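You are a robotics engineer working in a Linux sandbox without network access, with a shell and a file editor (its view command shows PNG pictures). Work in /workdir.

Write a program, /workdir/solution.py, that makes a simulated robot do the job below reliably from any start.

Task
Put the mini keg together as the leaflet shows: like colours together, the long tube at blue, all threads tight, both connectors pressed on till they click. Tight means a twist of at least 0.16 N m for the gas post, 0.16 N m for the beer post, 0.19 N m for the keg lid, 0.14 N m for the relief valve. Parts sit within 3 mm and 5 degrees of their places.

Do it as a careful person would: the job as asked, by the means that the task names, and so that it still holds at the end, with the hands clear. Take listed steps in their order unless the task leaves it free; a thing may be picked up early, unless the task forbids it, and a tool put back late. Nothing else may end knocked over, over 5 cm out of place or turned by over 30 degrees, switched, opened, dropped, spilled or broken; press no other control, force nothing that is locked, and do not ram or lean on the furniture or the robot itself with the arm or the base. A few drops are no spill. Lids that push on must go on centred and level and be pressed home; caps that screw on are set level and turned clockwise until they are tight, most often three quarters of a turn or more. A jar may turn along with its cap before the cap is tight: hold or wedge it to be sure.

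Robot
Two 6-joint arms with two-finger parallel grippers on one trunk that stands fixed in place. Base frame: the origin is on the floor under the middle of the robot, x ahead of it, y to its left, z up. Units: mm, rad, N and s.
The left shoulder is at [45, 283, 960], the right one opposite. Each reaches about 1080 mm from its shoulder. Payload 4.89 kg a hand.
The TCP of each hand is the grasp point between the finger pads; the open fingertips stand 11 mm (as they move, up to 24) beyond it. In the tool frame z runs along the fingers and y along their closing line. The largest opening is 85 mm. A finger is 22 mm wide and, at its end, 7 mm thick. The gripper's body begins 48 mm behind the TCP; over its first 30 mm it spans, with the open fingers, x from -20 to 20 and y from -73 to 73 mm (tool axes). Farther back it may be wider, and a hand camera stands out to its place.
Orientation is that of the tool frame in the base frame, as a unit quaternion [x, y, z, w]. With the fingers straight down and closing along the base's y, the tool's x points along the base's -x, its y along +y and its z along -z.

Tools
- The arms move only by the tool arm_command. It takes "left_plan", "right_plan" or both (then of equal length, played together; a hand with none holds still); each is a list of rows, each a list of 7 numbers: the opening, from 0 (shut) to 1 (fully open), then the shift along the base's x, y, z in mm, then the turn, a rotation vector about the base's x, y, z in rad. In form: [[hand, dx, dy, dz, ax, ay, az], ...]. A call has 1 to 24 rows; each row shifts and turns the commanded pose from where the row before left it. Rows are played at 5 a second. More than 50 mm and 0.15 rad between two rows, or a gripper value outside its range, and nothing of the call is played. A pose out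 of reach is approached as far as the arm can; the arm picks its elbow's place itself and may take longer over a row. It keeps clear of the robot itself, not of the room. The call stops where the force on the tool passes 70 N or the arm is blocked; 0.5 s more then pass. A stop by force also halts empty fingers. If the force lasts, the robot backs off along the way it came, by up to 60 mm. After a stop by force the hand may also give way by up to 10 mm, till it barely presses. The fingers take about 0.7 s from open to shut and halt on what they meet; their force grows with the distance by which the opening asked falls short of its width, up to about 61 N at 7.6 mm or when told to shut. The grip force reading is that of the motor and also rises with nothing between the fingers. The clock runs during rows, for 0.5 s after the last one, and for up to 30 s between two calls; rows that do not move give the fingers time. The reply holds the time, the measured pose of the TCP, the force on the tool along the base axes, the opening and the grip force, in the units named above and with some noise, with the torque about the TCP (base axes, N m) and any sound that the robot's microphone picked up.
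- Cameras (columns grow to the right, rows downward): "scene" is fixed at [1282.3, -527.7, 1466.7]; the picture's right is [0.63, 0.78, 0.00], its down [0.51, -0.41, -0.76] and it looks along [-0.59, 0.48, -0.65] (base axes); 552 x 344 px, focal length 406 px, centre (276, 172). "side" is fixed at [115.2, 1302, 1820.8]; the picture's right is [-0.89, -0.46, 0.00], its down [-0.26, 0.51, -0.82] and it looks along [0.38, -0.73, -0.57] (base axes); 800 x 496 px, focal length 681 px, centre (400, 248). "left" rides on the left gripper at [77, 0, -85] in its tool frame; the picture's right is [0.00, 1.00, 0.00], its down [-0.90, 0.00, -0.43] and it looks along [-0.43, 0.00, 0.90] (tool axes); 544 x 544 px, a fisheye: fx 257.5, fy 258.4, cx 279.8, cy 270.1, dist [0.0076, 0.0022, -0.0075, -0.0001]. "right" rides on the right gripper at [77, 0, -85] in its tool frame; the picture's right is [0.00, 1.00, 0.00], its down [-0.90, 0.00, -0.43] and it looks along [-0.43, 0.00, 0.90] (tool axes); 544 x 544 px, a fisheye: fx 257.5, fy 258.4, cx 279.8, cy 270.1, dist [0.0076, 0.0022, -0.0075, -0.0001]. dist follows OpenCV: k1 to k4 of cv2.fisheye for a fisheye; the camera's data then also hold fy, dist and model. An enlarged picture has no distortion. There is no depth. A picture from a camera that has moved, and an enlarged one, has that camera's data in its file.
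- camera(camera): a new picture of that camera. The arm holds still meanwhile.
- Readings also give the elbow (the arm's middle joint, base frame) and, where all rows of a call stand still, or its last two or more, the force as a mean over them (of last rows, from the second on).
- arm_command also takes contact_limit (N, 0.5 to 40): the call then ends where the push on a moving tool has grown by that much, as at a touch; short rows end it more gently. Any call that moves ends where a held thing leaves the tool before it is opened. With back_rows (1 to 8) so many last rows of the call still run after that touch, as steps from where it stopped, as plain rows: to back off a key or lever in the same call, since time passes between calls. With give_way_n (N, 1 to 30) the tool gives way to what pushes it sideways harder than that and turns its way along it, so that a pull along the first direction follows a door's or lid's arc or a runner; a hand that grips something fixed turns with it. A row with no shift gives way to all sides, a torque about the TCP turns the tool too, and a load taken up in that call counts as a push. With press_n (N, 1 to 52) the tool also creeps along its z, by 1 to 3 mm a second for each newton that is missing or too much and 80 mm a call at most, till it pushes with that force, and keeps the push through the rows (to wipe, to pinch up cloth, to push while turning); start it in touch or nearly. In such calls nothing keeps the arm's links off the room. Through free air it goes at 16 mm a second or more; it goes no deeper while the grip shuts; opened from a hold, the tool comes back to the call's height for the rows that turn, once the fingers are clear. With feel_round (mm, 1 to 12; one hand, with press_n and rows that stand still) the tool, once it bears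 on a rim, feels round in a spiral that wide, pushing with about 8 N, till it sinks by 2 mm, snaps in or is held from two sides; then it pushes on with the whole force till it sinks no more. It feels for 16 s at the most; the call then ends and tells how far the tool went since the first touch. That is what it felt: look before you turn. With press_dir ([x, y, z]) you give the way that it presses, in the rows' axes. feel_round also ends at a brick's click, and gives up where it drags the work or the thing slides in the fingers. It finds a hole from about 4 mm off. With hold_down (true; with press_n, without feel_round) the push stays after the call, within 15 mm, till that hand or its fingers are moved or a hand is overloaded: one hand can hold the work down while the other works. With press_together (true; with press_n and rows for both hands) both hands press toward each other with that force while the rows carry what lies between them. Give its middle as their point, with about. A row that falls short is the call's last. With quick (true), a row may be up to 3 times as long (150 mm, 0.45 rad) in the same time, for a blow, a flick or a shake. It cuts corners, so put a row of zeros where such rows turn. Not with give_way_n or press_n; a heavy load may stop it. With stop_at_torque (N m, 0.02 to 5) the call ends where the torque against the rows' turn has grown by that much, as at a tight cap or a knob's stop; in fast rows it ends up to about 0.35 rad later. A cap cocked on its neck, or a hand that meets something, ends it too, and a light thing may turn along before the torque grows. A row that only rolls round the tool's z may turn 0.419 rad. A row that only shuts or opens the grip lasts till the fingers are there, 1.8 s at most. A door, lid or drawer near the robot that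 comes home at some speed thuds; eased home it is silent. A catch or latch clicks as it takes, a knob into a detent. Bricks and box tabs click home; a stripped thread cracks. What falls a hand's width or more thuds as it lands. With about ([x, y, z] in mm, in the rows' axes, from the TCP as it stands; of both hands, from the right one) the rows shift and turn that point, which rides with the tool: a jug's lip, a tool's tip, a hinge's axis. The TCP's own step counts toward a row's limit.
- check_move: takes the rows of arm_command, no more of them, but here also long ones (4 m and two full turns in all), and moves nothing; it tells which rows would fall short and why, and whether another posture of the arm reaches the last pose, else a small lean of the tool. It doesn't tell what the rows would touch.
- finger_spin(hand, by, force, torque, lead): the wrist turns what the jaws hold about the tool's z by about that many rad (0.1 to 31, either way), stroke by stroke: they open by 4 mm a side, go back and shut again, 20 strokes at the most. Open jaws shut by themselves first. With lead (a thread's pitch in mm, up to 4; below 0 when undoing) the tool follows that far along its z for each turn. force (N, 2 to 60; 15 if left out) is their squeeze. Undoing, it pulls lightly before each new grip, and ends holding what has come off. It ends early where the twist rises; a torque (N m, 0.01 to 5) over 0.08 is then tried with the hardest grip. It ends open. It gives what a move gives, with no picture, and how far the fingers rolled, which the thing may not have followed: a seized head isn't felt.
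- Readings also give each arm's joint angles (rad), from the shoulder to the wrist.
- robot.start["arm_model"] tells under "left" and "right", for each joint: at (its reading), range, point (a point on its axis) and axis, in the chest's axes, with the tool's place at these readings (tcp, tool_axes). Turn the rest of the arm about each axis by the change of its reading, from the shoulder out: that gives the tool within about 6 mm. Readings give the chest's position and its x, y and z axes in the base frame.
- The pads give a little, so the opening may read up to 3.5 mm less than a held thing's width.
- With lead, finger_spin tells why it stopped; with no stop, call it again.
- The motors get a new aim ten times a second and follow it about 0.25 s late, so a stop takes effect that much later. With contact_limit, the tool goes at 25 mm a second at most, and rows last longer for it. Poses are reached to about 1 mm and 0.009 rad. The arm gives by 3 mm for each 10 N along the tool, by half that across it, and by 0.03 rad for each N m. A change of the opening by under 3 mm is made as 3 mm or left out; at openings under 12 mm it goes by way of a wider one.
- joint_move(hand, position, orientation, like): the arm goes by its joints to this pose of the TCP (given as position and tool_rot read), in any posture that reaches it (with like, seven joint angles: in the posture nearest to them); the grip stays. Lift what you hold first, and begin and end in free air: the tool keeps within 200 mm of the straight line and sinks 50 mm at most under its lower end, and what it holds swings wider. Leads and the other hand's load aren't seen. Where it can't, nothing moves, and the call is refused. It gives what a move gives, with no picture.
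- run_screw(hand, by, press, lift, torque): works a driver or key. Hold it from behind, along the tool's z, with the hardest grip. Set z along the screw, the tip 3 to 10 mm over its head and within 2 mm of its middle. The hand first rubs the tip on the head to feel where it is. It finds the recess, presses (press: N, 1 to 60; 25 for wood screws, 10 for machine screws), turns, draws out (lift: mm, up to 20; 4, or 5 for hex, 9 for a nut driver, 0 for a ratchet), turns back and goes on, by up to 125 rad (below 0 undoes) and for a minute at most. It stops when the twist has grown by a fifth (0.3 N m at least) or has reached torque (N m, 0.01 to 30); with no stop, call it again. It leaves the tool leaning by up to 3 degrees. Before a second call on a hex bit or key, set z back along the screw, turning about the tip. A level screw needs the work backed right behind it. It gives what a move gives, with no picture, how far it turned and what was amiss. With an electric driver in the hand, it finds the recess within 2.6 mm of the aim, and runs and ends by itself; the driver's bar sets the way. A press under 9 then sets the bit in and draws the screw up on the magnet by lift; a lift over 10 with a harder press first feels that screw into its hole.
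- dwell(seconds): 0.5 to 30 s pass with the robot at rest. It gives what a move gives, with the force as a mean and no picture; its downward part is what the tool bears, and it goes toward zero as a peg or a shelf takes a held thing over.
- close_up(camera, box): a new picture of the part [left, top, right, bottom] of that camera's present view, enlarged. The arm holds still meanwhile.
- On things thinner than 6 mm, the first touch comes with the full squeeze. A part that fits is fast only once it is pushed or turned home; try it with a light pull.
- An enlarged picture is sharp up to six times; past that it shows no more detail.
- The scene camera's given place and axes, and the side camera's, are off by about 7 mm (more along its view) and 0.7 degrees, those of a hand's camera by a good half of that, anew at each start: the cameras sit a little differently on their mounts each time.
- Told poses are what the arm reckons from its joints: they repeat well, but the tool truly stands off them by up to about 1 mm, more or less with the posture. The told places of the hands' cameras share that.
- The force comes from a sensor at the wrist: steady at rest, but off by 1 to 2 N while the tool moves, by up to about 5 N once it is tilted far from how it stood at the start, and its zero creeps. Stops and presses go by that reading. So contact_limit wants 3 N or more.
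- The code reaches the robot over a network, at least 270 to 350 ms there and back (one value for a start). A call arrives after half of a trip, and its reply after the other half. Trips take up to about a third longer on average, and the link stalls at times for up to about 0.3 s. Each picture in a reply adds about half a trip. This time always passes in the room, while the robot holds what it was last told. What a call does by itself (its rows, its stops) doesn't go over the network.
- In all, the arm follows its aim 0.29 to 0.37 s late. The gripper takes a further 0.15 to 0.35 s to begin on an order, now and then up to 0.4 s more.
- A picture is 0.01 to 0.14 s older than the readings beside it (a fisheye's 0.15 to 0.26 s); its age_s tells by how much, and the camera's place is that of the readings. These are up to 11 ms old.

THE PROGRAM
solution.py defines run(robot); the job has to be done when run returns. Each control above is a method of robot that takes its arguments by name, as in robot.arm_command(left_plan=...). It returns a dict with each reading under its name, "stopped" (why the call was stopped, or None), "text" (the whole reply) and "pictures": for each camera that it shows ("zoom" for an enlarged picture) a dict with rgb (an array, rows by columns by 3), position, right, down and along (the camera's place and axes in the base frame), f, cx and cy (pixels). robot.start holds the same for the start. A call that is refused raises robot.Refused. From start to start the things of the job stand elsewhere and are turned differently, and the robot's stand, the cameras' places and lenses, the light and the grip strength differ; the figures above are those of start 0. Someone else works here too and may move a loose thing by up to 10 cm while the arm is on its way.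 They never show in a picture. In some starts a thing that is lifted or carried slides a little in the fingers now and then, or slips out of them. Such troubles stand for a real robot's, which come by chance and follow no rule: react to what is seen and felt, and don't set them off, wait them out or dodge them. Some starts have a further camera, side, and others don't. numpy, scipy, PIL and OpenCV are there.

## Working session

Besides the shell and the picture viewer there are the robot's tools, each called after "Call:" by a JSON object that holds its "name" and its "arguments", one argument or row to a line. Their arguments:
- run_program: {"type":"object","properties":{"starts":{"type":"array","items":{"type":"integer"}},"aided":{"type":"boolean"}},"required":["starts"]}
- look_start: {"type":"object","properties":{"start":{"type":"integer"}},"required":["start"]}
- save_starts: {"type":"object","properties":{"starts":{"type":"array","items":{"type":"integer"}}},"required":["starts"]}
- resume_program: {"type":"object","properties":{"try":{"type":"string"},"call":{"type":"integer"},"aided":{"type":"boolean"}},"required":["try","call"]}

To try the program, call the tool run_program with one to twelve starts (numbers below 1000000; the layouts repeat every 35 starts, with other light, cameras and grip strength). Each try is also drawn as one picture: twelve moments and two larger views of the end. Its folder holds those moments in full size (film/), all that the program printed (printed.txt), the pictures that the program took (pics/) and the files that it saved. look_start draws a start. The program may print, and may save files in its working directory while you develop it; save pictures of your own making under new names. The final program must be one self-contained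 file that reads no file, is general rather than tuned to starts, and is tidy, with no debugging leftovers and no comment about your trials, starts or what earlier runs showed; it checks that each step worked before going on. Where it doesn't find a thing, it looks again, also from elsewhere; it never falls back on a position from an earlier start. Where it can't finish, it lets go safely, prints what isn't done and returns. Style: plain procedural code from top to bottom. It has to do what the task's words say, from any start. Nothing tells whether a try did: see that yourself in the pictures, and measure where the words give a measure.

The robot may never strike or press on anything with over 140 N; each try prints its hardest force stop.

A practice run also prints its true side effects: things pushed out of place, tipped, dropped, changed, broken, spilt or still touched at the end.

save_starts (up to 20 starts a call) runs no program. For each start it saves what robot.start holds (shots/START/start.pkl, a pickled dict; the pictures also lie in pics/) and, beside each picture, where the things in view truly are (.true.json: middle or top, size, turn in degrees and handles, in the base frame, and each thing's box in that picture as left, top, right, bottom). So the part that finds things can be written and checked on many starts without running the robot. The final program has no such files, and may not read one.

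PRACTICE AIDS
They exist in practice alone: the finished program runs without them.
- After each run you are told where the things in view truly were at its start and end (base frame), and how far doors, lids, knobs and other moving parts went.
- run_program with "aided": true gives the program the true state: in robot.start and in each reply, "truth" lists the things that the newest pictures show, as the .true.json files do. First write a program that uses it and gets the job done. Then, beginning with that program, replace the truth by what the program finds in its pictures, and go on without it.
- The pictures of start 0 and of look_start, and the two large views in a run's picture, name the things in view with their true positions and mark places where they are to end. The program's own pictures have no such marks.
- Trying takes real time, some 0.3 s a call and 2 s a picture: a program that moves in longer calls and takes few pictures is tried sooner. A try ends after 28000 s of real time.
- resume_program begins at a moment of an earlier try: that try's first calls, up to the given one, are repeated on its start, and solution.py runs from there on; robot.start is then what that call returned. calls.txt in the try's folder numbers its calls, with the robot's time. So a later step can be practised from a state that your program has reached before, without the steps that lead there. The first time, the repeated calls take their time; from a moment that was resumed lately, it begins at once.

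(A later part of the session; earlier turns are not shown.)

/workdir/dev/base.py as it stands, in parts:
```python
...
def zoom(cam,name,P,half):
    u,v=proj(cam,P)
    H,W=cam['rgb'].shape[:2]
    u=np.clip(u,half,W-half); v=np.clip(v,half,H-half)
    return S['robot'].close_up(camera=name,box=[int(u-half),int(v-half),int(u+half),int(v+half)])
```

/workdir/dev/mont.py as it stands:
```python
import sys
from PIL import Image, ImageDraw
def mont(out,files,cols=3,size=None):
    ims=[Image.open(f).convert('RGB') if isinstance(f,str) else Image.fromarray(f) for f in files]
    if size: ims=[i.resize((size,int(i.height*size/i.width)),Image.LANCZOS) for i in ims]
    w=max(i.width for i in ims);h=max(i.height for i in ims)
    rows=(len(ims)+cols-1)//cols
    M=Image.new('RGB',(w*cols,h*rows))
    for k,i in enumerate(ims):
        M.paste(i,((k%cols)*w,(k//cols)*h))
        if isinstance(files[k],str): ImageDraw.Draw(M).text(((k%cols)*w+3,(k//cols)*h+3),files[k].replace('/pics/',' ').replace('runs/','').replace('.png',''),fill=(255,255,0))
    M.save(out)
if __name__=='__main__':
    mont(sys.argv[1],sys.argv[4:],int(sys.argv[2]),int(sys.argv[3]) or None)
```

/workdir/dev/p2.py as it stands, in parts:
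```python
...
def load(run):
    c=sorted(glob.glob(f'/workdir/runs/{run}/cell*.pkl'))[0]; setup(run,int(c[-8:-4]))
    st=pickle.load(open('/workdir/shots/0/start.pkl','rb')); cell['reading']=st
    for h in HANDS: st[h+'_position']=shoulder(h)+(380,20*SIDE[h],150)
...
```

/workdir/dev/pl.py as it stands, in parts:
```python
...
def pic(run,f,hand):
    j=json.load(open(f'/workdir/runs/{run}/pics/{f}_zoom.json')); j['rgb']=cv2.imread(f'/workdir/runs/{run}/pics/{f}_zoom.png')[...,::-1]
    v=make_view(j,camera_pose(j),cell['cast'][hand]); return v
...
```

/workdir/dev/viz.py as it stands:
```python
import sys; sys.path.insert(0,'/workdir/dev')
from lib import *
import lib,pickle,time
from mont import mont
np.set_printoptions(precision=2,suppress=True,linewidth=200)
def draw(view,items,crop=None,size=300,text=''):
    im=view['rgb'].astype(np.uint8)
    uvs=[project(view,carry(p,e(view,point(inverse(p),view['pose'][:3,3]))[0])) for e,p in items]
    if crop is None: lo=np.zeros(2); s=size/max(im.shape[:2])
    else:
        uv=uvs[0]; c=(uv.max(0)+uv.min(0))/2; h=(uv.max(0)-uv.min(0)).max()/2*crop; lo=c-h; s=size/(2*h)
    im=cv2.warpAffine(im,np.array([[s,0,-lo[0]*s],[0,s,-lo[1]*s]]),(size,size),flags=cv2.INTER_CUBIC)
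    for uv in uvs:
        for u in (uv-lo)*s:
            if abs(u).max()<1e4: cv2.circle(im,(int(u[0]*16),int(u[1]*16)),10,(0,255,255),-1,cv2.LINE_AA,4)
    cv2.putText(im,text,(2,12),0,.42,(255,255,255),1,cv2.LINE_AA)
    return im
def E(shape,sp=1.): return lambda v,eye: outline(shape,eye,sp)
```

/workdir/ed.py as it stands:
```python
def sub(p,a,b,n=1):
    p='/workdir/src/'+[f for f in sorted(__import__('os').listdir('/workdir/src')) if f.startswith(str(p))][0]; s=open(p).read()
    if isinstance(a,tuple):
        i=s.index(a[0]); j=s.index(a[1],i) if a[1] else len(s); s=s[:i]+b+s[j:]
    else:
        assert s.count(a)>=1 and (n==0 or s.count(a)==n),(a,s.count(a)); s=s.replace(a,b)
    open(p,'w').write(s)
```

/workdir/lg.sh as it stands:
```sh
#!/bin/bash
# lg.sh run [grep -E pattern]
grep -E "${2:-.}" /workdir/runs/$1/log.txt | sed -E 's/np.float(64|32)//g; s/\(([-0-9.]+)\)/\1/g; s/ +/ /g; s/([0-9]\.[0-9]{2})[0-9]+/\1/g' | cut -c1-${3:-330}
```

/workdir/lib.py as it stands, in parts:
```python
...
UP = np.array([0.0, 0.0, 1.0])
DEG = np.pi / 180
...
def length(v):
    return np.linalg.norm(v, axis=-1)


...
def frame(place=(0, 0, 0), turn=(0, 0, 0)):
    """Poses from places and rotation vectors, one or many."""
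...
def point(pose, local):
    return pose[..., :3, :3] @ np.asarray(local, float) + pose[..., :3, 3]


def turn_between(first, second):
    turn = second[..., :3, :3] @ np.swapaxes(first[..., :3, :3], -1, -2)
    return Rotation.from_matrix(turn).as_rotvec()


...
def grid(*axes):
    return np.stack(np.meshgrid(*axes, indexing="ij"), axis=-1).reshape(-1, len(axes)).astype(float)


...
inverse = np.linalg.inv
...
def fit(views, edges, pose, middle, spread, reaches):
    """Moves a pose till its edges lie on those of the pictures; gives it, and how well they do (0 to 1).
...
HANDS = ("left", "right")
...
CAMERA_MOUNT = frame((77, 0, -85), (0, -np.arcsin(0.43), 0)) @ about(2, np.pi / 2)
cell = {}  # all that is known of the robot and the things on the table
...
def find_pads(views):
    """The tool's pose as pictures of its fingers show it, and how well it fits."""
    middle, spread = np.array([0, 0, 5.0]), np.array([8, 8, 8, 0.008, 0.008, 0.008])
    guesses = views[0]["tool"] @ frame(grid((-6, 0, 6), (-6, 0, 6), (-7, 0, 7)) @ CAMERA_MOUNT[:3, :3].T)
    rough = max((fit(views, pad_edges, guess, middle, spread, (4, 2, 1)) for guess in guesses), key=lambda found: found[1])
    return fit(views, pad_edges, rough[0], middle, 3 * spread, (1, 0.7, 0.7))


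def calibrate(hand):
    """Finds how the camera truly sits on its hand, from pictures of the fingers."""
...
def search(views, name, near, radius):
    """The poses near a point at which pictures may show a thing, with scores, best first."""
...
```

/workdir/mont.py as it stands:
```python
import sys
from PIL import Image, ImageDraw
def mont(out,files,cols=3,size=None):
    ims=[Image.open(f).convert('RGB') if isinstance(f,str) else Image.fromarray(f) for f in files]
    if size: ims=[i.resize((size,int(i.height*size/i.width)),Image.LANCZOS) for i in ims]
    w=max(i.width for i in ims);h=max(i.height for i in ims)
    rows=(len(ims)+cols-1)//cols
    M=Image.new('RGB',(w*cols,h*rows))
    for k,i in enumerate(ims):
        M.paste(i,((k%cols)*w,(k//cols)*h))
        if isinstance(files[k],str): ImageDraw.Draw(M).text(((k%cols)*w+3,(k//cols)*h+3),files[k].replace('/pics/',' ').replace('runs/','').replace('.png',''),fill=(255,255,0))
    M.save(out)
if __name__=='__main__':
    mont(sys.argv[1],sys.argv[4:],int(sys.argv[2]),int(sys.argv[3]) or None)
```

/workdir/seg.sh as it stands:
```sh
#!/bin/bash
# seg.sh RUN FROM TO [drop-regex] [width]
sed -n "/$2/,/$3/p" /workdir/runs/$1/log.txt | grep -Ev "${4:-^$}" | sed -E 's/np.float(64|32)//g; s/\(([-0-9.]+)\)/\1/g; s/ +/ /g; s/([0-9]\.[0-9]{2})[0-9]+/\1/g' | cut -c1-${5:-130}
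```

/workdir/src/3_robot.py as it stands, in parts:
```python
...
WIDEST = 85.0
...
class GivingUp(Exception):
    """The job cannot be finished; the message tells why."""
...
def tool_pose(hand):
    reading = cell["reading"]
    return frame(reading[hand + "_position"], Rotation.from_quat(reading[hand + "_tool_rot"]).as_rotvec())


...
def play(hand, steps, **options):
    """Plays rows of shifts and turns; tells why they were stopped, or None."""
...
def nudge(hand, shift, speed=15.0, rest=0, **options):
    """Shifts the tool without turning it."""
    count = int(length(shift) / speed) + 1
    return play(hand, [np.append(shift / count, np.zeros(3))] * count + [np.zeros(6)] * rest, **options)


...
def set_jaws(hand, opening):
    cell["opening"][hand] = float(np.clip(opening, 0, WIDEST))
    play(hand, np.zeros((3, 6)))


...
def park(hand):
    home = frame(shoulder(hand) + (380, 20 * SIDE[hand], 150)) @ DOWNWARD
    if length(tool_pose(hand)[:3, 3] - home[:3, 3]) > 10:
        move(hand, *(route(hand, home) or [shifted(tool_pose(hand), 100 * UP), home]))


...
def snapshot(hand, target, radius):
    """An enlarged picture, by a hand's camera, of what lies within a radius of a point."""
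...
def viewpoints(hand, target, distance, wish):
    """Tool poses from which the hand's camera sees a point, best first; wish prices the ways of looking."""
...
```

View /workdir/pics/m.png

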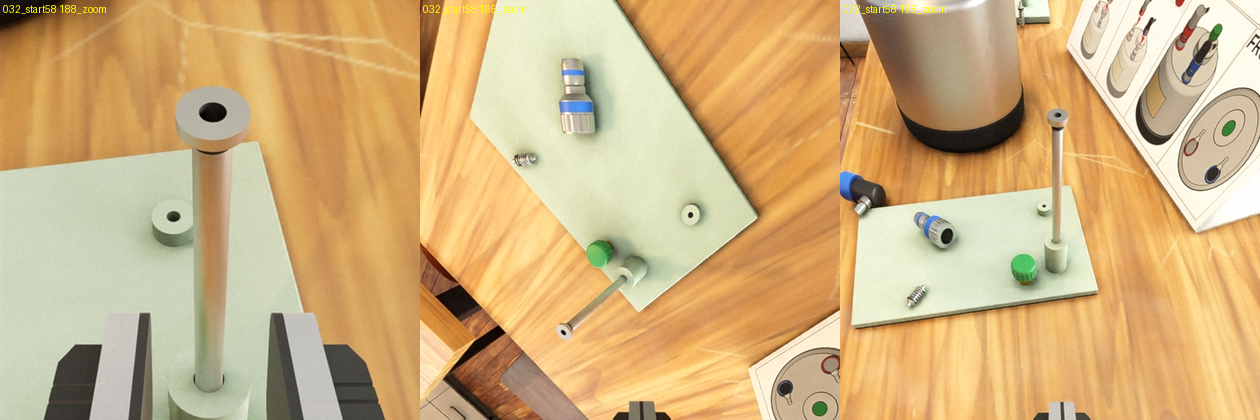

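```bash
cd /workdir && for s in 31 46 50 52 56; do echo "== $s"; grep -n -B1 -A1 "left the tool" runs/032_start$s/calls.log | sed -E 's/^[0-9]+[:-]//; s/ f\[.*\] t\[[^]]*\]//; s/; the commanded pose is now the measured one//; s/ the held thing//' | cut -c1-210; done; grep -h -o "heard[^|]*" runs/032_start*/calls.log | sed -E 's/[0-9.]+/N/g' | sort | uniq -c | sort -rn | head
```

```text
== 31
234 close {camera: right box: [203 238 362 396]}
235 517.8 arm_c r x24 o18.4 [-136.5 -106.4 85.6] [-0.86 -0.41 2.46] -> p[820.8 -314.4 894.4] w18.9 j1.48 heard: thud | stopped in row 14 (right hand): left the tool
236 523.8 arm_c r x24 o18.4 [-223.4 -118.7 61. ] [-1.55 0.35 1.92] -> p[597.4 -432.5 954.2] w18.9 j-1.19
--
430 1057.3 arm_c r x3 o48.8 [0. 0. 0.] [0. 0. 0.] -> p[948.2 -224.0 774.9] w58.0 j2.07
431 1059.3 arm_c r x8 o48.8 [ 0. 0. 50.] [0. 0. 0.] -> p[948.6 -223.9 824.0] w48.7 j2.08 stopped in row 7 (right hand): left the tool
432 1061.6 arm_c r x6 o48.8 [-53.5 -96.3 157.1] [ 0. 0.01 -0.04] -> p[895.1 -320.3 981.2] w48.7 j2.00
== 46
364 780.3 arm_c r x3 o8.0 [0. 0. 0.] [0. 0. 0.] -> p[846.4 -199.4 772.9] w16.8 j0.77
365 782.1 arm_c r x8 o8.0 [ 0. 0. 50.] [0. 0. 0.] -> p[846.2 -199.3 816.3] w7.6 j0.77 stopped in row 6 (right hand): left the tool
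366 785.9 arm_c r x14 o8.0 [-406.2 -240.7 293.8] [-0.46 0.39 0.62] -> p[440.3 -440.0 1110.3] w7.6 j-0.41
--
606 1561.9 arm_c l x3 o22.0 [0. 0. 0.] [0. 0. 0.] -> p[724.0 384.1 773.7] w29.5 j2.44
607 1564.2 arm_c l x8 o22.0 [ 0. 0. 50.] [0. 0. 0.] -> p[723.5 384.2 823.5] w18.8 j2.44 stopped in row 8 (left hand): left the tool
608 1567.2 arm_c l x10 o22.0 [-101.3 33. 148.1] [-0.16 -0.88 0.37] -> p[621.6 417.2 971.5] w22.0 j2.50
== 50
127 close {camera: left box: [191 232 352 392]}
128 275.1 arm_c l x21 o0.0 [-192.1 -345.6 121. ] [ 0.02 0. -0.45] -> p[716.9 48.6 957.4] w0.0 j-2.40 heard: thud | stopped in row 21 (left hand): left the tool
129 276.8 arm_c l x4 o0.0 [ 20.1 -39.5 -1.8] [-0. -0. -0.] -> p[736.1 9.3 955.2] w0.0 j-2.36
--
394 close {camera: right box: [194 226 374 406]}
395 824.1 arm_c r x24 o18.4 [ 83. 217.3 148.3] [ 1.98 1.27 -1.45] -> p[752.8 -88.4 901.5] w18.4 j0.72 heard: thud | stopped in row 11 (right hand): left the tool
396 828.7 arm_c r x18 o18.4 [ 92.7 121.3 67. ] [ 1.14 1.03 -0.84] -> p[844.9 32.5 968.7] w18.4 j2.38 heard: thud thud thud thud
== 52
737 1538.9 arm_c l x3 o18.4 [0. 0. 0.] [0. 0. 0.] -> p[634.1 391.5 772.5] w25.3 j-2.82
738 1541.5 arm_c l x8 o18.4 [ 0. 0. 50.] [0. 0. 0.] -> p[633.8 391.6 822.8] w14.4 j-2.82 stopped in row 8 (left hand): left the tool
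739 1544.5 arm_c l x10 o18.4 [ 90.2 -320.6 159.5] [-0.35 -0.72 0.4 ] -> p[723.9 70.4 982.0] w18.1 j-2.19 heard: thud thud
== 56
108 close {camera: left box: [194 232 345 383]}
109 236.9 arm_c l x24 o0.0 [ -28.5 -159.7 85.2] [ 0.46 -1.42 -2.24] -> p[820.1 220.0 904.3] w0.0 j-0.42 heard: thud | stopped in row 16 (left hand): left the tool
110 242.8 arm_c l x24 o0.0 [ -67.2 -168. 49.4] [ 1.03 -0.79 -1.95] -> p[752.0 51.7 953.8] w0.0 j-2.22
     18 heard: snap
      4 heard: thud 
      1 heard: thud thud thud thud
      1 heard: thud thud thud
      1 heard: thud thud
```

```bash
cd /workdir && ./lg.sh 032_start52 . 150 | grep -v "^ inspect gas post" | head -90
```

```text
 inspect keg [0.15, 0.1, 0.07] 0.21 [800.9 21.3 882.09] 4.0
 inspect keg [0.09, 0.07, 0.06] 0.13 [690.33 0.6 881.54] 3.8
 inspect keg [0.08, 0.06, 0.05] 0.14 [685.02 46.09 882.82] 5.1
 inspect keg [0.13, 0.07, 0.04] 0.25 [802.43 23.26 883.72] 5.5
 inspect keg [0.3, 0.13, 0.08] 0.34 [802.39 22.47 879.68] 1.4
 inspect keg [0.31, 0.16, 0.08] 0.32 [802.4 22.43 879.82] 2.1
 inspect long tube [0.18, 0.04, 0.02] 0.26 [ 895.09 -255.24 859.61] -0.4
 inspect beer connector [0.34] 0.36 [ 737.41 -167.36 757.43] -0.3
 inspect beer post [0.36, 0.03] 0.41 [ 799.69 -268.87 760.8 ] -2.1
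 inspect valve [0.27] 0.38 [ 906.75 -339.32 752.77] -0.3
 inspect beer poppet [0.21] 0.33 [ 678.54 -294.23 752.25] -1.5
 inspect gas connector [0.16] 0.23 [720.53 337.97 769.22] -0.5
 inspect lid [0.13] 0.2 [764.01 255.82 770.72] 4.2
 inspect lid [0.07, 0.01, 0.01] 0.19 [507.66 221.65 763.78] 3.8
 inspect short tube [0.16, 0.06, 0.04] 0.18 [917.79 420.02 763.94] 2.4
 inspect short tube [0.17, 0.09, 0.01] 0.2 [713.25 250.66 744.72] -1.9
 inspect short tube [0.08, 0.07, 0.05] 0.13 [712.26 251.52 743.04] -3.7
 inspect short tube [0.13, 0.07, 0.07] 0.19 [698.3 252.47 742.94] -2.4
 inspect short tube [0.08, 0.06, 0.06] 0.14 [667.71 252.06 747.37] -3.1
 inspect gas poppet [0.21, 0.02] 0.34 [850.43 325.08 753.65] -0.3
 inspect lid [0.13] 0.17 [765.88 256.07 768.3 ] -0.1
 inspect lid [0.12] 0.17 [763. 255.74 766.4 ] 1.4
 inspect short tube [0.08, 0.02, 0.01] 0.15 [665.23 251.75 745.72] -2.3
 inspect short tube [0.11, 0.08, 0.06] 0.15 [804.92 252.23 747.51] 1.0
 inspect short tube [0.07, 0.06, 0.06] 0.11 [808.77 252.64 748.99] -0.5
 inspect short tube [0.08, 0.04, 0.01] 0.12 [668.86 252.21 746.89] -1.7
 inspect short tube [0.08, 0.04, 0.04] 0.18 [ 552.37 -165.38 748.87] -1.5
 inspect short tube [0.21, 0.06, 0.04] 0.3 [916.62 419.52 762.87] 1.4
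short tube 303 643.2
 inspect short tube [0.25, 0.04, 0.03] 0.32 [916.3 419.5 763.56] 2.0
 plan left 55 7.7 2.3 True
 still there short tube 0.34 1.0 [ 0.8 -1.9 0.25]
 gripped short tube 7.6 [1.5, 2.2, -0.3] [ 0.13 0.41 -0.1 ]
 SLIPPED
 tip [0. 0.] 0.29 0.15
 in hand short tube 0.3 0.47 [-0.16 -0.03 -4.51] [-0.12 0.14 -0.12] 0.1
 setting inf 54.58
 SET FAILED
 setting inf 54.58
 SET FAILED
short tube 321 684.3
 inspect short tube [0.23, 0.07, 0.06] 0.29 [798.82 376.47 755.67] 1.2
 plan left 80 7.7 0.7 True
 still there short tube 0.31 1.0 [0.94 0.83 1.48]
 gripped short tube 7.6 [0.4, 0.3, -0.7] [-0.27 0.21 -0.23]
 SLIPPED
 tip [-6. 0.] 0.19 0.1
 in hand short tube 0.1 0.4 [-1.22 -0.08 -5.15] [ 0.05 -0.81 0.21] -0.8
 setting 3.2 80.74
 tip [-0.5 -0.4] 0.33 0.12
 in hand short tube 0.39 0.47 [-0.5 0.18 -1.56] [-0.03 -2.34 -0.25] -0.7
 keg 0.15 [-2.16 4.63 0.06]
 lowered short tube False -1.0 [-0.18 0.18 -0.68] 0.3
 KEG LOST 0.18
 inspect keg [0.08, 0.07, 0.04] 0.12 [863.41 -15.93 881.97] 4.3
 inspect keg [0.26, 0.07, 0.05] 0.29 [802.6 22.26 879.33] 1.5
 inspect keg [0.24, 0.08, 0.05] 0.31 [802.35 22.48 879.63] 1.9
 inspect keg [0.23, 0.07, 0.05] 0.3 [802.54 22.36 879.87] 2.2
 on seat short tube 0.21 [-1.46 0.17 2.53] 0.31 [ -0.39 0.17 -27.78] 2.6 -20.0
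long tube 408 873.9
 inspect long tube [0.19, 0.01, 0.01] 0.27 [ 894.62 -255.07 860.37] 0.4
 plan right 62 7.7 0.6 True
 still there long tube 0.39 0.96 [ 0.05 -0.32 -0.37]
 gripped long tube 7.6 [1.7, -3.0, 1.3] [-0.52 0.11 0.36]
 tip [-3.5 0. ] 0.36 0.34
 in hand long tube 0.46 0.46 [-1.63 0.18 -3.1 ] [-0.04 -1.47 -0.09] -0.1
 setting 1.5 63.34
 tip [2.5 0. ] 0.13 0.1
 in hand long tube 0.4 0.44 [0.53 0.59 1.09] [-0.1 0.52 -0.2 ] 2.8
 keg 0.29 [ 0.64 -0.02 0.02]
 lowered long tube True -94.5 [ 0.08 0.55 15.09] 0.2
 lowered long tube True -94.5 [ 1.88 -0.05 15.19] 0.2
 lowered long tube True -94.5 [-1.34 1.55 15.21] 0.3
 lowered long tube True -94.5 [-0.32 -1.35 14.99] 0.2
 lowered long tube True -94.5 [ 1.28 1.05 15.19] 0.2
 lowered long tube True -94.5 [-1.62 0.45 15.29] 0.2
 lowered long tube True -94.5 [ 0.58 -1.35 15.19] 0.2
 lowered long tube True -94.5 [-0.12 1.85 15.09] 0.2
 lowered long tube True -94.5 [-0.82 -1.25 14.99] 0.2
 lowered long tube True -94.5 [-0.52 -0.15 15.19] 0.2
 SET FAILED
 setting 1.5 62.82
 tip [5.5 0.4] 0.15 0.05
 in hand long tube 0.4 0.46 [0. 0.56 0.17] [-0.08 0.06 -0.17] 2.1
 keg 0.29 [0.15 0.23 0.02]
 lowered long tube True -94.5 [ 0.07 -0.13 15.06] 0.3
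 lowered long tube True -94.5 [ 1.25 -0.22 14.99] 0.3
 lowered long tube True -94.5 [-1.13 0.97 15.06] 0.3
 lowered long tube True -94.5 [-0.03 -1.73 15.16] 0.3
 lowered long tube True -94.5 [ 0.67 0.57 15.06] 0.3
```

```bash
cd /workdir; cat dev/pl.py | head -40; ls runs/032_start52/*.pkl | grep cell; cat > dev/c1.py <<'E'
from pl import *
import glob
for d in sorted(glob.glob('/workdir/runs/03[12]_start*')):
    f=sorted(glob.glob(d+'/cell*.pkl'))
    if not f: continue
    c=pickle.load(open(f[0],'rb'))
    print(d[-11:],*[((c['mount'][h][:3,3]-CAMERA_MOUNT[:3,3]).round(1),(turn_between(CAMERA_MOUNT,c['mount'][h])/DEG).round(1)) for h in HANDS])
E
cd dev; OMP_NUM_THREADS=1 python3 c1.py | sed 's/array//g; s/[(),]//g' | tr -s ' '
```

```text
import sys; sys.path.insert(0,'/workdir/dev')
from viz import *
import json,glob
def setup(run,c):
    cell.update(pickle.load(open(f'/workdir/runs/{run}/cell{c:04d}.pkl','rb')))
    for n,p in PARTS.items(): cell['things'][n]=describe(n,p.shape,cell['things'][n]['pose'])
def pic(run,f,hand):
    j=json.load(open(f'/workdir/runs/{run}/pics/{f}_zoom.json')); j['rgb']=cv2.imread(f'/workdir/runs/{run}/pics/{f}_zoom.png')[...,::-1]
    v=make_view(j,camera_pose(j),cell['cast'][hand]); return v
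if __name__=='__main__':
    run='023_start2'; setup(run,169); K=cell['things']['keg']['pose']; P=point(K,(-24.5,-39.6,145)); ims=[]
    for f in sorted(glob.glob(f'/workdir/runs/{run}/pics/*zoom.png')):
        n=f[-12:-9]
        if int(n)<200: continue
        v=pic(run,n,'left'); u=project(v,P)
        if (u>10).all() and (u<530).all(): ims.append(draw(v,[],None,330,n))
    mont('/workdir/pics/m.png',ims[:8],4)
runs/032_start52/cell0303.pkl
runs/032_start52/cell0408.pkl
runs/032_start52/cell0551.pkl
runs/032_start52/cell0661.pkl
runs/032_start52/cell0691.pkl
031_start15 [ 3. 1.7 -3.4] [ 0.2 -0.5 -0.2] [-3.5 0.1 2.3] [-0.1 0.1 0.2]
031_start24 [-7.5 -1.6 5.7] [-0.1 0.1 0. ] [-2.6 -2.1 4.8] [-0.2 -0. -0. ]
031_start25 [ 1.6 1. -0.9] [-0.3 -0.2 -0.2] [4.4 0. 0.3] [ 0. -0.1 -0. ]
031_start26 [ 7.2 -0.1 -1.7] [-0. -0. -0.2] [1. 1.9 1. ] [ 0.1 0.1 -0.1]
031_start27 [ 1.5 -4.2 -5.2] [0. 0.3 0.4] [-8.1 1. 6.1] [-0.2 -0. 0.2]
031_start28 [-2.4 1.5 5.4] [ 0.3 -0.6 -0.2] [ 5.1 -0.4 3.7] [ 0.1 0.2 -0.1]
031_start29 [1.4 0.1 0.9] [-0.1 -0. -0.2] [ 4.3 -0.7 -0.7] [ 0.3 0.1 -0.2]
031_start30 [ 0.3 -3.7 3.7] [ 0. -0. 0.6] [-3. 0.5 1.4] [-0.3 0.3 0. ]
031_start31 [ 2.1 -2.9 -2.8] [-0.1 -0.4 -0.4] [ 3.7 -1.9 0.3] [-0. -0.7 0.1]
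031_start32 [ 0.6 -2.3 4.4] [-0. -0.3 -0.3] [ 0.1 -0.1 3.6] [0.1 0.3 0.5]
031_start33 [ 3.6 3.2 -7.6] [ 0.1 -0.1 0.2] [ 2.5 -1.9 -6.4] [-0.3 -0.3 -0.2]
031_start34 [-2.3 1.9 -5.5] [0.3 0.2 0.3] [-1.1 0.9 -0.5] [-0.2 -0.2 0.1]
032_start31 [ 2.1 -2.9 -2.8] [-0.1 -0.4 -0.4] [ 3.7 -1.9 0.3] [-0. -0.7 0. ]
032_start34 [-2.3 1.9 -5.5] [0.3 0.2 0.3] [-1.1 0.9 -0.5] [-0.1 -0.2 0.1]
032_start37 [-1.4 1.1 0.7] [-0.4 -0.2 0.1] [ 0.1 -2.6 -3. ] [0.1 0.4 0. ]
032_start42 [0.8 0.7 2.2] [-0.3 -0.1 0.2] [ 3.5 4.1 -5.2] [-0.1 -0.3 0.1]
032_start46 [ 1.7 2.2 -0.8] [-0.2 0.1 -0.3] [-1.2 -3.7 4.2] [0. 0.5 0.4]
032_start50 [-3.4 3.6 7.5] [-0.2 -0. 0.2] [-0.3 -2.6 8.2] [-0. -0.1 -0.2]
032_start52 [-3.4 2.3 -7.9] [ 0.2 0.8 -0.3] [-0.8 2.6 0.6] [0.2 0.2 0. ]
032_start56 [-0.1 4.7 -0.9] [-0. 0.1 -0.1] [-6.8 -5.3 6.3] [-0.2 0.5 0.1]
032_start58 [-3.6 -0.7 -0.2] [ 0.3 0.3 -0.1] [ 1. -3.4 -6.7] [-0.3 -0.1 -0.2]
032_start63 [-2.6 2. -0.9] [ 0. -0.3 -0.1] [ 6.1 -0.5 -2.6] [-0. -0.1 -0. ]
032_start64 [1.4 2.3 0.6] [ 0.3 -0.2 -0.2] [-1.1 -0.6 2.3] [-0.2 0.1 -0.1]
032_start67 [-0.1 1.1 2.5] [-0.1 -0.2 0.1] [-5.3 -2.7 4.7] [-0.2 -0.4 -0.2]
```

```bash
cd /workdir && cat dev/viz.py; head -8 runs/032_start52/calls.log | cut -c1-160; ls runs/032_start52/pics | head -16; cat runs/032_start52/pics/$(ls runs/032_start52/pics | grep zoom.json | head -1); echo; head -5 runs/032_start52/calls.txt | cut -c1-300; cat runs/032_start52/pics/000_left.json
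```

```text
import sys; sys.path.insert(0,'/workdir/dev')
from lib import *
import lib,pickle,time
from mont import mont
np.set_printoptions(precision=2,suppress=True,linewidth=200)
def draw(view,items,crop=None,size=300,text=''):
    im=view['rgb'].astype(np.uint8)
    uvs=[project(view,carry(p,e(view,point(inverse(p),view['pose'][:3,3]))[0])) for e,p in items]
    if crop is None: lo=np.zeros(2); s=size/max(im.shape[:2])
    else:
        uv=uvs[0]; c=(uv.max(0)+uv.min(0))/2; h=(uv.max(0)-uv.min(0)).max()/2*crop; lo=c-h; s=size/(2*h)
    im=cv2.warpAffine(im,np.array([[s,0,-lo[0]*s],[0,s,-lo[1]*s]]),(size,size),flags=cv2.INTER_CUBIC)
    for uv in uvs:
        for u in (uv-lo)*s:
            if abs(u).max()<1e4: cv2.circle(im,(int(u[0]*16),int(u[1]*16)),10,(0,255,255),-1,cv2.LINE_AA,4)
    cv2.putText(im,text,(2,12),0,.42,(255,255,255),1,cv2.LINE_AA)
    return im
def E(shape,sp=1.): return lambda v,eye: outline(shape,eye,sp)
1 2.5 arm_c l x7 o85.0 [-77.6 225.6 62.9] [-0. 0. 0.01] -> p[439.5 439.6 1110.3] f[0.2 0.0 -0.4] t[0.01 0.01 0.01] w85.1 j-0.41
2 5.0 arm_c l x3 o17.0 [0. 0. 0.] [0. 0. 0.] -> p[439.5 439.6 1110.4] f[0.26 0.09 -0.35] t[-0.01 0.02 0.0] w17.3 j-0.41
3 6.4 arm_c l x2 o17.0 [0. 0. 0.] [0. 0. 0.] -> p[439.5 439.6 1110.4] f[0.23 0.06 -0.34] t[-0.02 0.01 0.02] w17.3 j-0.41
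4 close {camera: left box: [155 221 402 468]}
5 9.4 arm_c l x3 o85.0 [0. 0. 0.] [0. 0. 0.] -> p[439.5 439.6 1110.4] f[0.23 0.06 -0.28] t[-0.02 0.04 0.01] w84.7 j-0.41
6 10.8 arm_c l x2 o85.0 [0. 0. 0.] [0. 0. 0.] -> p[439.5 439.6 1110.4] f[0.24 0.08 -0.3] t[0.0 0.01 0.01] w84.7 j-0.41
7 close {camera: left box: [155 221 402 468]}
8 14.5 arm_c r x8 o85.0 [-222.9 -198. 81. ] [-0. 0. -0.] -> p[439.0 -439.5 1110.0] f[0.1 0.5 -0.6] t[-0.05 0.03 -0.01] w85.1 j-0.41
000_left.json
000_left.png
000_right.json
000_right.png
000_scene.json
000_scene.png
000_side.json
000_side.png
005_zoom.json
005_zoom.png
008_zoom.json
008_zoom.png
013_zoom.json
013_zoom.png
017_zoom.json
017_zoom.png
{"position": [363.3, 440.1, 1195.0], "right": [-0.003, 1.0, -0.0018], "down": [0.9018, 0.0035, 0.4321], "along": [0.4321, -0.0003, -0.9018], "f": 406.3, "cx": 275.4, "cy": 96.5, "age_s": 0.201}
1 2.5 s arm_command
2 5.0 s arm_command
3 6.4 s arm_command
4 6.7 s close_up
5 9.4 s arm_command
{"position": [441.6, 215.1, 1132.4], "right": [0.0057, 1.0, 0.0017], "down": [0.9026, -0.0058, 0.4304], "along": [0.4304, -0.0009, -0.9026], "f": 257.5, "cx": 279.8, "cy": 270.1, "fy": 258.4, "dist": [0.0076, 0.0022, -0.0075, -0.0001], "model": "fisheye", "age_s": 0.193}
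```

```bash
cd /workdir && cat > dev/c2.py <<'E'
# offline replay of calibrate(): c2.py RUN hand(0/1)
from pl import *
import re,os
def cal_views(run,k):
    fs=sorted(glob.glob(f'/workdir/runs/{run}/pics/0*zoom.png'))[2*k:2*k+2]
    L=open(f'/workdir/runs/{run}/calls.log').read().split('\n')[:30]
    ws=[float(re.search(r' w([\d.]+)',L[i-1]).group(1)) for i,l in enumerate(L) if ' close ' in l][2*k:2*k+2]
    cell['cast']={'left':(0,0)}; V=[]
    for f,w in zip(fs,ws):
        v=pic(run,os.path.basename(f)[:3],'left'); v['pose']=CAMERA_MOUNT.copy(); v['tool']=np.eye(4); v['opening']=w; V.append(v)
    return V
if __name__=='__main__':
    V=cal_views(sys.argv[1],int(sys.argv[2])); seen,m=find_pads(V); M=inverse(seen)@CAMERA_MOUNT
    print(m,M[:3,3]-CAMERA_MOUNT[:3,3],turn_between(CAMERA_MOUNT,M)/DEG)
    mont('/workdir/pics/m.png',[draw(V[0],[(pad_edges,seen)],1.3,620),draw(V[1],[(pad_edges,seen)],1.05,620)],2)
E
rm -f pics/m.png; cd dev; OMP_NUM_THREADS=1 python3 c2.py 032_start52 0
```

```text
0.2369032686327743 [-3.42  2.32 -7.93] [ 0.14  0.77 -0.21]
```

View /workdir/pics/m.png

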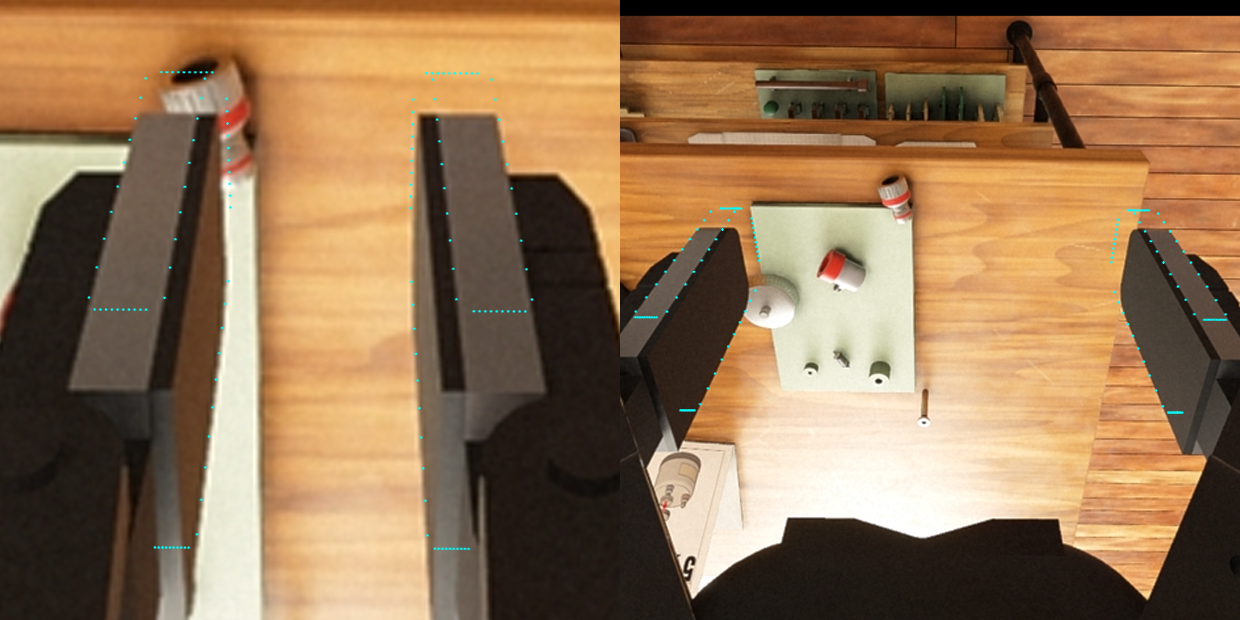

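```bash
cd /workdir; cat > dev/c3.py <<'E'
from c2 import *
def find_pads2(views):
    middle, spread = np.array([0, 0, 5.0]), np.array([8, 8, 8, 0.008, 0.008, 0.008])
    def best(guesses):
        return max((fit(views, pad_edges, guess, middle, spread, (4, 2, 1)) for guess in guesses), key=lambda found: found[1])[0]
    pose = best(views[0]["tool"] @ frame(grid((-6, 0, 6), (-6, 0, 6), (-14, -7, 0, 7, 14)) @ CAMERA_MOUNT[:3, :3].T))
    pose = best(pose @ frame(np.outer(np.arange(-12, 13, 3), UP)))
    return fit(views, pad_edges, pose, middle, 3 * spread, (1, 0.7, 0.7))
for d in sorted(glob.glob('/workdir/runs/%s_start*'%sys.argv[1])):
    out=[]
    for k in (0,1):
        V=cal_views(os.path.basename(d),k); t=time.time(); a,m=find_pads(V); b,n=find_pads2(V); M=inverse(b)@CAMERA_MOUNT
        out.append('%.2f %.2f d%.1f'%(m,n,length(a[:3,3]-b[:3,3]))+(str(M[:3,3]-CAMERA_MOUNT[:3,3]) if length(a[:3,3]-b[:3,3])>.3 else ''))
    print(d.split('start')[1],*out,end=' | ')
print(time.time()-t)
E
cd dev; export OMP_NUM_THREADS=1 OPENBLAS_NUM_THREADS=1; (python3 c3.py 032 >/tmp/a.txt & python3 c3.py 031 > /tmp/b.txt; wait; cat /tmp/a.txt /tmp/b.txt)
```

```text
31 0.40 0.40 d0.0 0.36 0.36 d0.0 | 34 0.47 0.47 d0.0 0.44 0.44 d0.0 | 37 0.48 0.48 d0.0 0.41 0.41 d0.0 | 42 0.45 0.45 d0.0 0.46 0.46 d0.0 | 46 0.42 0.42 d0.0 0.43 0.43 d0.0 | 50 0.43 0.43 d0.0 0.43 0.43 d0.0 | 52 0.24 0.46 d8.0[-2.57  2.5   0.99] 0.42 0.42 d0.0 | 56 0.40 0.40 d0.0 0.44 0.44 d0.0 | 58 0.45 0.45 d0.0 0.42 0.42 d0.0 | 63 0.42 0.42 d0.0 0.42 0.42 d0.0 | 64 0.47 0.47 d0.0 0.48 0.48 d0.0 | 67 0.42 0.42 d0.0 0.38 0.38 d0.0 | 1.4385113716125488
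15 0.44 0.44 d0.0 0.45 0.45 d0.0 | 24 0.41 0.41 d0.0 0.46 0.46 d0.0 | 25 0.41 0.41 d0.0 0.46 0.46 d0.0 | 26 0.41 0.41 d0.0 0.38 0.38 d0.0 | 27 0.47 0.47 d0.0 0.44 0.44 d0.0 | 28 0.47 0.47 d0.0 0.44 0.44 d0.0 | 29 0.48 0.48 d0.0 0.44 0.44 d0.0 | 30 0.44 0.44 d0.0 0.44 0.44 d0.0 | 31 0.40 0.40 d0.0 0.36 0.36 d0.0 | 32 0.46 0.46 d0.0 0.42 0.42 d0.0 | 33 0.43 0.43 d0.0 0.43 0.43 d0.0 | 34 0.47 0.47 d0.0 0.44 0.44 d0.0 | 1.4516844749450684
```

```bash
cd /workdir && python3 - <<'E'
from ed import sub
sub(3,('def find_pads(views):','def viewpoints('),'''def find_pads(views):
    """The tool's pose as pictures of its fingers show it, and how well it fits."""
    middle, spread = np.array([0, 0, 5.0]), np.array([8, 8, 8, 0.008, 0.008, 0.008])
    round_about = grid((-6, 0, 6), (-6, 0, 6), (-7, 0, 7)) @ CAMERA_MOUNT[:3, :3].T
    along_fingers = np.outer(np.arange(-12, 13, 3), UP)
    best = views[0]["tool"], 0
    for shifts in (round_about, along_fingers):
        rough = [fit(views, pad_edges, guess, middle, spread, (4, 2, 1))[0] for guess in best[0] @ frame(shifts)]
        best = max((fit(views, pad_edges, pose, middle, 3 * spread, (1, 0.7, 0.7)) for pose in rough), key=lambda found: found[1])
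    return best


def calibrate(hand):
    """Finds how the camera truly sits on its hand, from pictures of the fingers; if unsure, again elsewhere."""
    park(hand)
    for enough in (0.33, 0.3, 0.27, 0.2):
        views = []
        for opening in (17, WIDEST):
            set_jaws(hand, opening)
            play(hand, np.zeros((2, 6)))
            views.append(snapshot(hand, point(tool_pose(hand), (0, 0, 0)), 55))
        for view in views:
            view["pose"] = views[0]["tool"] @ inverse(view["tool"]) @ view["pose"]
            view["free"][:] = 1
        seen, match = find_pads(views)
        print("  calibrated", hand, round(match, 2))  # DEBUG
        if match > enough:
            cell["mount"][hand] = inverse(seen) @ views[0]["tool"] @ cell["mount"][hand]
            return
        nudge(hand, np.array([45.0, 0, 15]))
    raise GivingUp(f"the {hand} hand's camera does not show its fingers")


''')
sub(9,'''        park(hand)
        if not calibrate(hand):
            nudge(hand, np.array([60.0, 0, 0]))
            calibrate(hand)
''','''        calibrate(hand)
''')
E
grep -n "def viewpoints" -B3 src/3_robot.py
for s in 42 50 56; do echo "== $s"; ./seg.sh 032_start$s '^short tube' '^long tube' 'inspect|still there|gripped' 110 | head -34; done
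```

```text
313-    raise GivingUp(f"the {hand} hand's camera does not show its fingers")
314-
315-
316:def viewpoints(hand, target, distance, wish):
== 42
short tube 192 410.2
 plan left 30 7.7 2.0 True
 tip [-6. -0.4] 0.23 0.22
 in hand short tube 0.23 0.24 [-3.15 0.42 -1.9 ] [ 0.12 -4.5 0.15] 3.9
 setting 6.5 34.56
 tip [0. 0.] 0.0 -0.04
 in hand short tube 0.17 0.17 [-0.05 0.09 0. ] [ 0.55 -0.45 0.38] -0.5
 keg 0.33 [-0.55 -0.11 0.08]
 lowered short tube True 1.0 [-0.08 -0.41 13.98] 0.1
 lowered short tube True 1.0 [ 1.12 0.29 14.08] 0.1
 lowered short tube True 1.0 [-0.58 0.59 13.98] 0.1
 lowered short tube True 1.0 [-0.68 -1.21 14.28] 0.1
 lowered short tube True 1.0 [ 1.32 1.29 14.08] 0.1
 lowered short tube True 1.0 [-1.38 -0.01 14.28] 0.1
 lowered short tube True 1.0 [ 1.12 -0.71 14.18] 0.1
 lowered short tube True 1.0 [ 0.52 1.69 14.18] 0.1
 lowered short tube True 1.0 [-1.28 -1.11 14.28] 0.1
 lowered short tube True 1.0 [ 0.12 -0.11 14.18] 0.1
 SET FAILED
 setting 6.4 35.01
 tip [0. 0.] 0.0 -0.04
 in hand short tube 0.16 0.16 [-0.04 0.04 0. ] [ 0.23 -0.18 0.16] -0.3
 keg 0.33 [-0.09 -0.15 0.04]
 lowered short tube True 1.0 [-0.29 -0.08 13.92] 0.4
 lowered short tube True 1.0 [ 1.31 0.62 13.92] 0.4
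 lowered short tube True 1.0 [-0.59 1.32 14.02] 0.4
 lowered short tube True 1.0 [-0.59 -1.88 14.22] 0.4
 lowered short tube True 1.0 [ 1.71 1.82 13.82] 0.4
 lowered short tube True 1.0 [-1.59 1.32 14.12] 0.4
 lowered short tube True 1.0 [ 1.21 -0.68 14.12] 0.4
 lowered short tube True 1.0 [-0.04 1.76 13.44] 0.3
 lowered short tube True 1.0 [-0.99 -0.88 14.02] 0.4
 lowered short tube True 1.0 [ 0.51 -0.18 14.02] 0.4
 SET FAILED
== 50
short tube 113 237.3
 plan left 55 7.7 2.3 True
 tip [ 0. -0.8] 0.24 0.15
 in hand short tube 0.47 0.47 [0.01 0.57 0. ] [-0.57 -0.44 -0.81] -0.5
 setting 2.9 55.34
 SET FAILED
 SET FAILED
 DROPPED
 on seat short tube 0.33 [-0.18 -0.94 -0.44] 0.12 [ -2.39 -0.94 -18.13] 7.5 -40.0
 NOT SEEN short tube
short tube 133 282.3
 plan left -90 7.7 0.7 False
 tip [0. 0.] 0.58 0.13
 in hand short tube 0.46 0.51 [0.23 0.24 0.18] [-0. 0.33 0.04] -2.3
short tube 156 333.7
 plan left 70 7.7 1.5 True
 tip [1.5 0. ] 0.29 0.09
 in hand short tube 0.44 0.47 [0.24 0.16 0.66] [-0.09 0.14 -0.22] -0.7
 setting 2.7 70.00
 tip [0. 0.] 0.4 0.09
 in hand short tube 0.47 0.47 [-0.1 0.25 0.2 ] [-0.1 0.25 -0.28] 0.2
 keg 0.31 [ 0.17 -0.66 -0.33]
 lowered short tube False 1.0 [-0.81 0.27 1.63] 0.6
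 on seat short tube 0.4 [-0.02 0.53 -0.21] 0.36 [ -0.11 -0.02 -26.06] 0.2 9.7
long tube 188 390.9
== 56
short tube 96 205.9
 plan left 55 7.7 2.3 True
 tip [0.5 0.4] 0.14 0.14
 in hand short tube 0.47 0.47 [-0.41 0.08 -0.43] [ 0.07 -1.02 0.09] -1.4
 setting 3.3 55.90
 SET FAILED
 SET FAILED
 DROPPED
 on seat short tube 0.37 [ 0.31 -0.21 0.23] 0.14 [ 3.79 -3.15 -28.25] 9.3 -20.0
 NOT SEEN short tube
short tube 115 253.4
 plan left -90 7.7 0.6 False
 tip [-0.5 0. ] 0.59 0.19
 in hand short tube 0.34 0.39 [-0.58 -0.01 3.48] [ 0. -7.75 -0.41] -1.9
short tube 138 305.0
 plan left 80 7.7 0.7 True
 tip [0.5 0. ] 0.34 0.1
 in hand short tube 0.45 0.46 [0.53 0.38 0.99] [-0.07 0.93 -0.4 ] 0.3
 setting 3.9 78.85
 tip [0. 0.] 0.38 0.1
 in hand short tube 0.42 0.42 [0.25 0.28 0.25] [-0.05 -0.09 -0.27] -0.2
 keg 0.29 [-0.11 -0.31 0.17]
 lowered short tube False 1.0 [-0.04 0.23 0.9 ] 0.3
 on seat short tube 0.4 [-0.39 0.36 0.09] 0.33 [ 0.18 0.73 -26.11] 1.2 139.8
long tube 170 364.4
```

```bash
cd /workdir && for s in 42 63 67; do echo "== $s"; ./lg.sh 032_start$s 'on seat .* connector|pressed' 120; done
```

```text
== 42
 on seat gas connector 0.39 [-0.16 -0.02 -0.15] 0.23 [ 0.34 0.14 36.68] 1.0 -20.4
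 pressed 15 False
 pressed 28 True
 on seat gas connector 0.34 [-0.27 -0.53 0.62] 0.2 [-0.11 -0.48 23.41] 1.5 -0.2
 on seat beer connector 0.34 [-0.36 0.28 0.38] 0.31 [ 0.05 0.49 36.67] 2.8 25.4
 pressed 15 False
 pressed 28 False
 pressed 38 True
 on seat beer connector 0.35 [-0.29 -0.31 0.2 ] 0.29 [-0.37 0.15 23.1 ] 0.5 1.2
== 63
 on seat gas connector 0.32 [0.26 0.55 0.45] 0.22 [-0.45 0.33 36.11] 0.9 -157.0
 pressed 15 False
 pressed 28 True
 on seat gas connector 0.34 [-0.68 0.19 0.48] 0.19 [-0.7 -0. 23.19] 2.1 -2.5
 on seat beer connector 0.39 [ 0.15 -0.58 0.03] 0.33 [-0.56 0.12 36.3 ] 0.2 81.0
 pressed 15 False
 pressed 28 False
 pressed 38 True
 on seat beer connector 0.36 [0.06 0. 0.24] 0.28 [-0.1 0.21 23.78] 0.6 0.3
== 67
 on seat gas connector 0.33 [ 1.08 -0.2 -0.2 ] 0.25 [-0.15 0.07 36.1 ] 0.6 28.9
 pressed 15 False
 pressed 28 True
 on seat gas connector 0.36 [ 0.66 -0.32 -0.98] 0.18 [ 0.04 0.67 23.77] 1.3 -1.4
 on seat beer connector 0.38 [ 0.57 -1.2 0.59] 0.26 [-0.3 -0.7 36.22] 1.1 -148.4
 pressed 15 False
 pressed 28 True
 on seat beer connector 0.37 [-0.09 0.51 0.69] 0.26 [ 0.17 -0.32 24.43] 2.2 -3.3
```

```bash
cd /workdir && export OMP_NUM_THREADS=1 && cat kept.py && rm -f pics/m.png && python3 kept.py 400 4 "032_start42:on gas conn:2:4" "032_start42:on beer conn:2:4" "032_start63:on gas conn:2:4" "032_start63:on beer conn:2:4"
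```

```text
import sys; sys.path.insert(0,'/workdir/dev')
from viz import *
import glob,os
# usage: kept.py size cols run:pattern[:from:to] ...
if os.path.exists('pics/m.png'): os.remove('pics/m.png')
ims=[]
for a in sys.argv[3:]:
    r,pat,*rng=a.split(':'); L=[]
    for f in sorted(glob.glob(f'runs/{r}/keep*.pkl')):
        v=pickle.load(open(f,'rb'))
        if any(p in v['tag'] for p in pat.split(',')): L.append((f,v))
    if rng: L=L[int(rng[0]):int(rng[1]) if len(rng)>1 else None]
    for f,v in L: ims.append(draw(v,[(E(v['shape'],2),v['fit'])],None,int(sys.argv[1]),f"{r[9:]} {f[-7:-4]} {v['tag']}"))
mont('pics/m.png',ims,int(sys.argv[2]))
```

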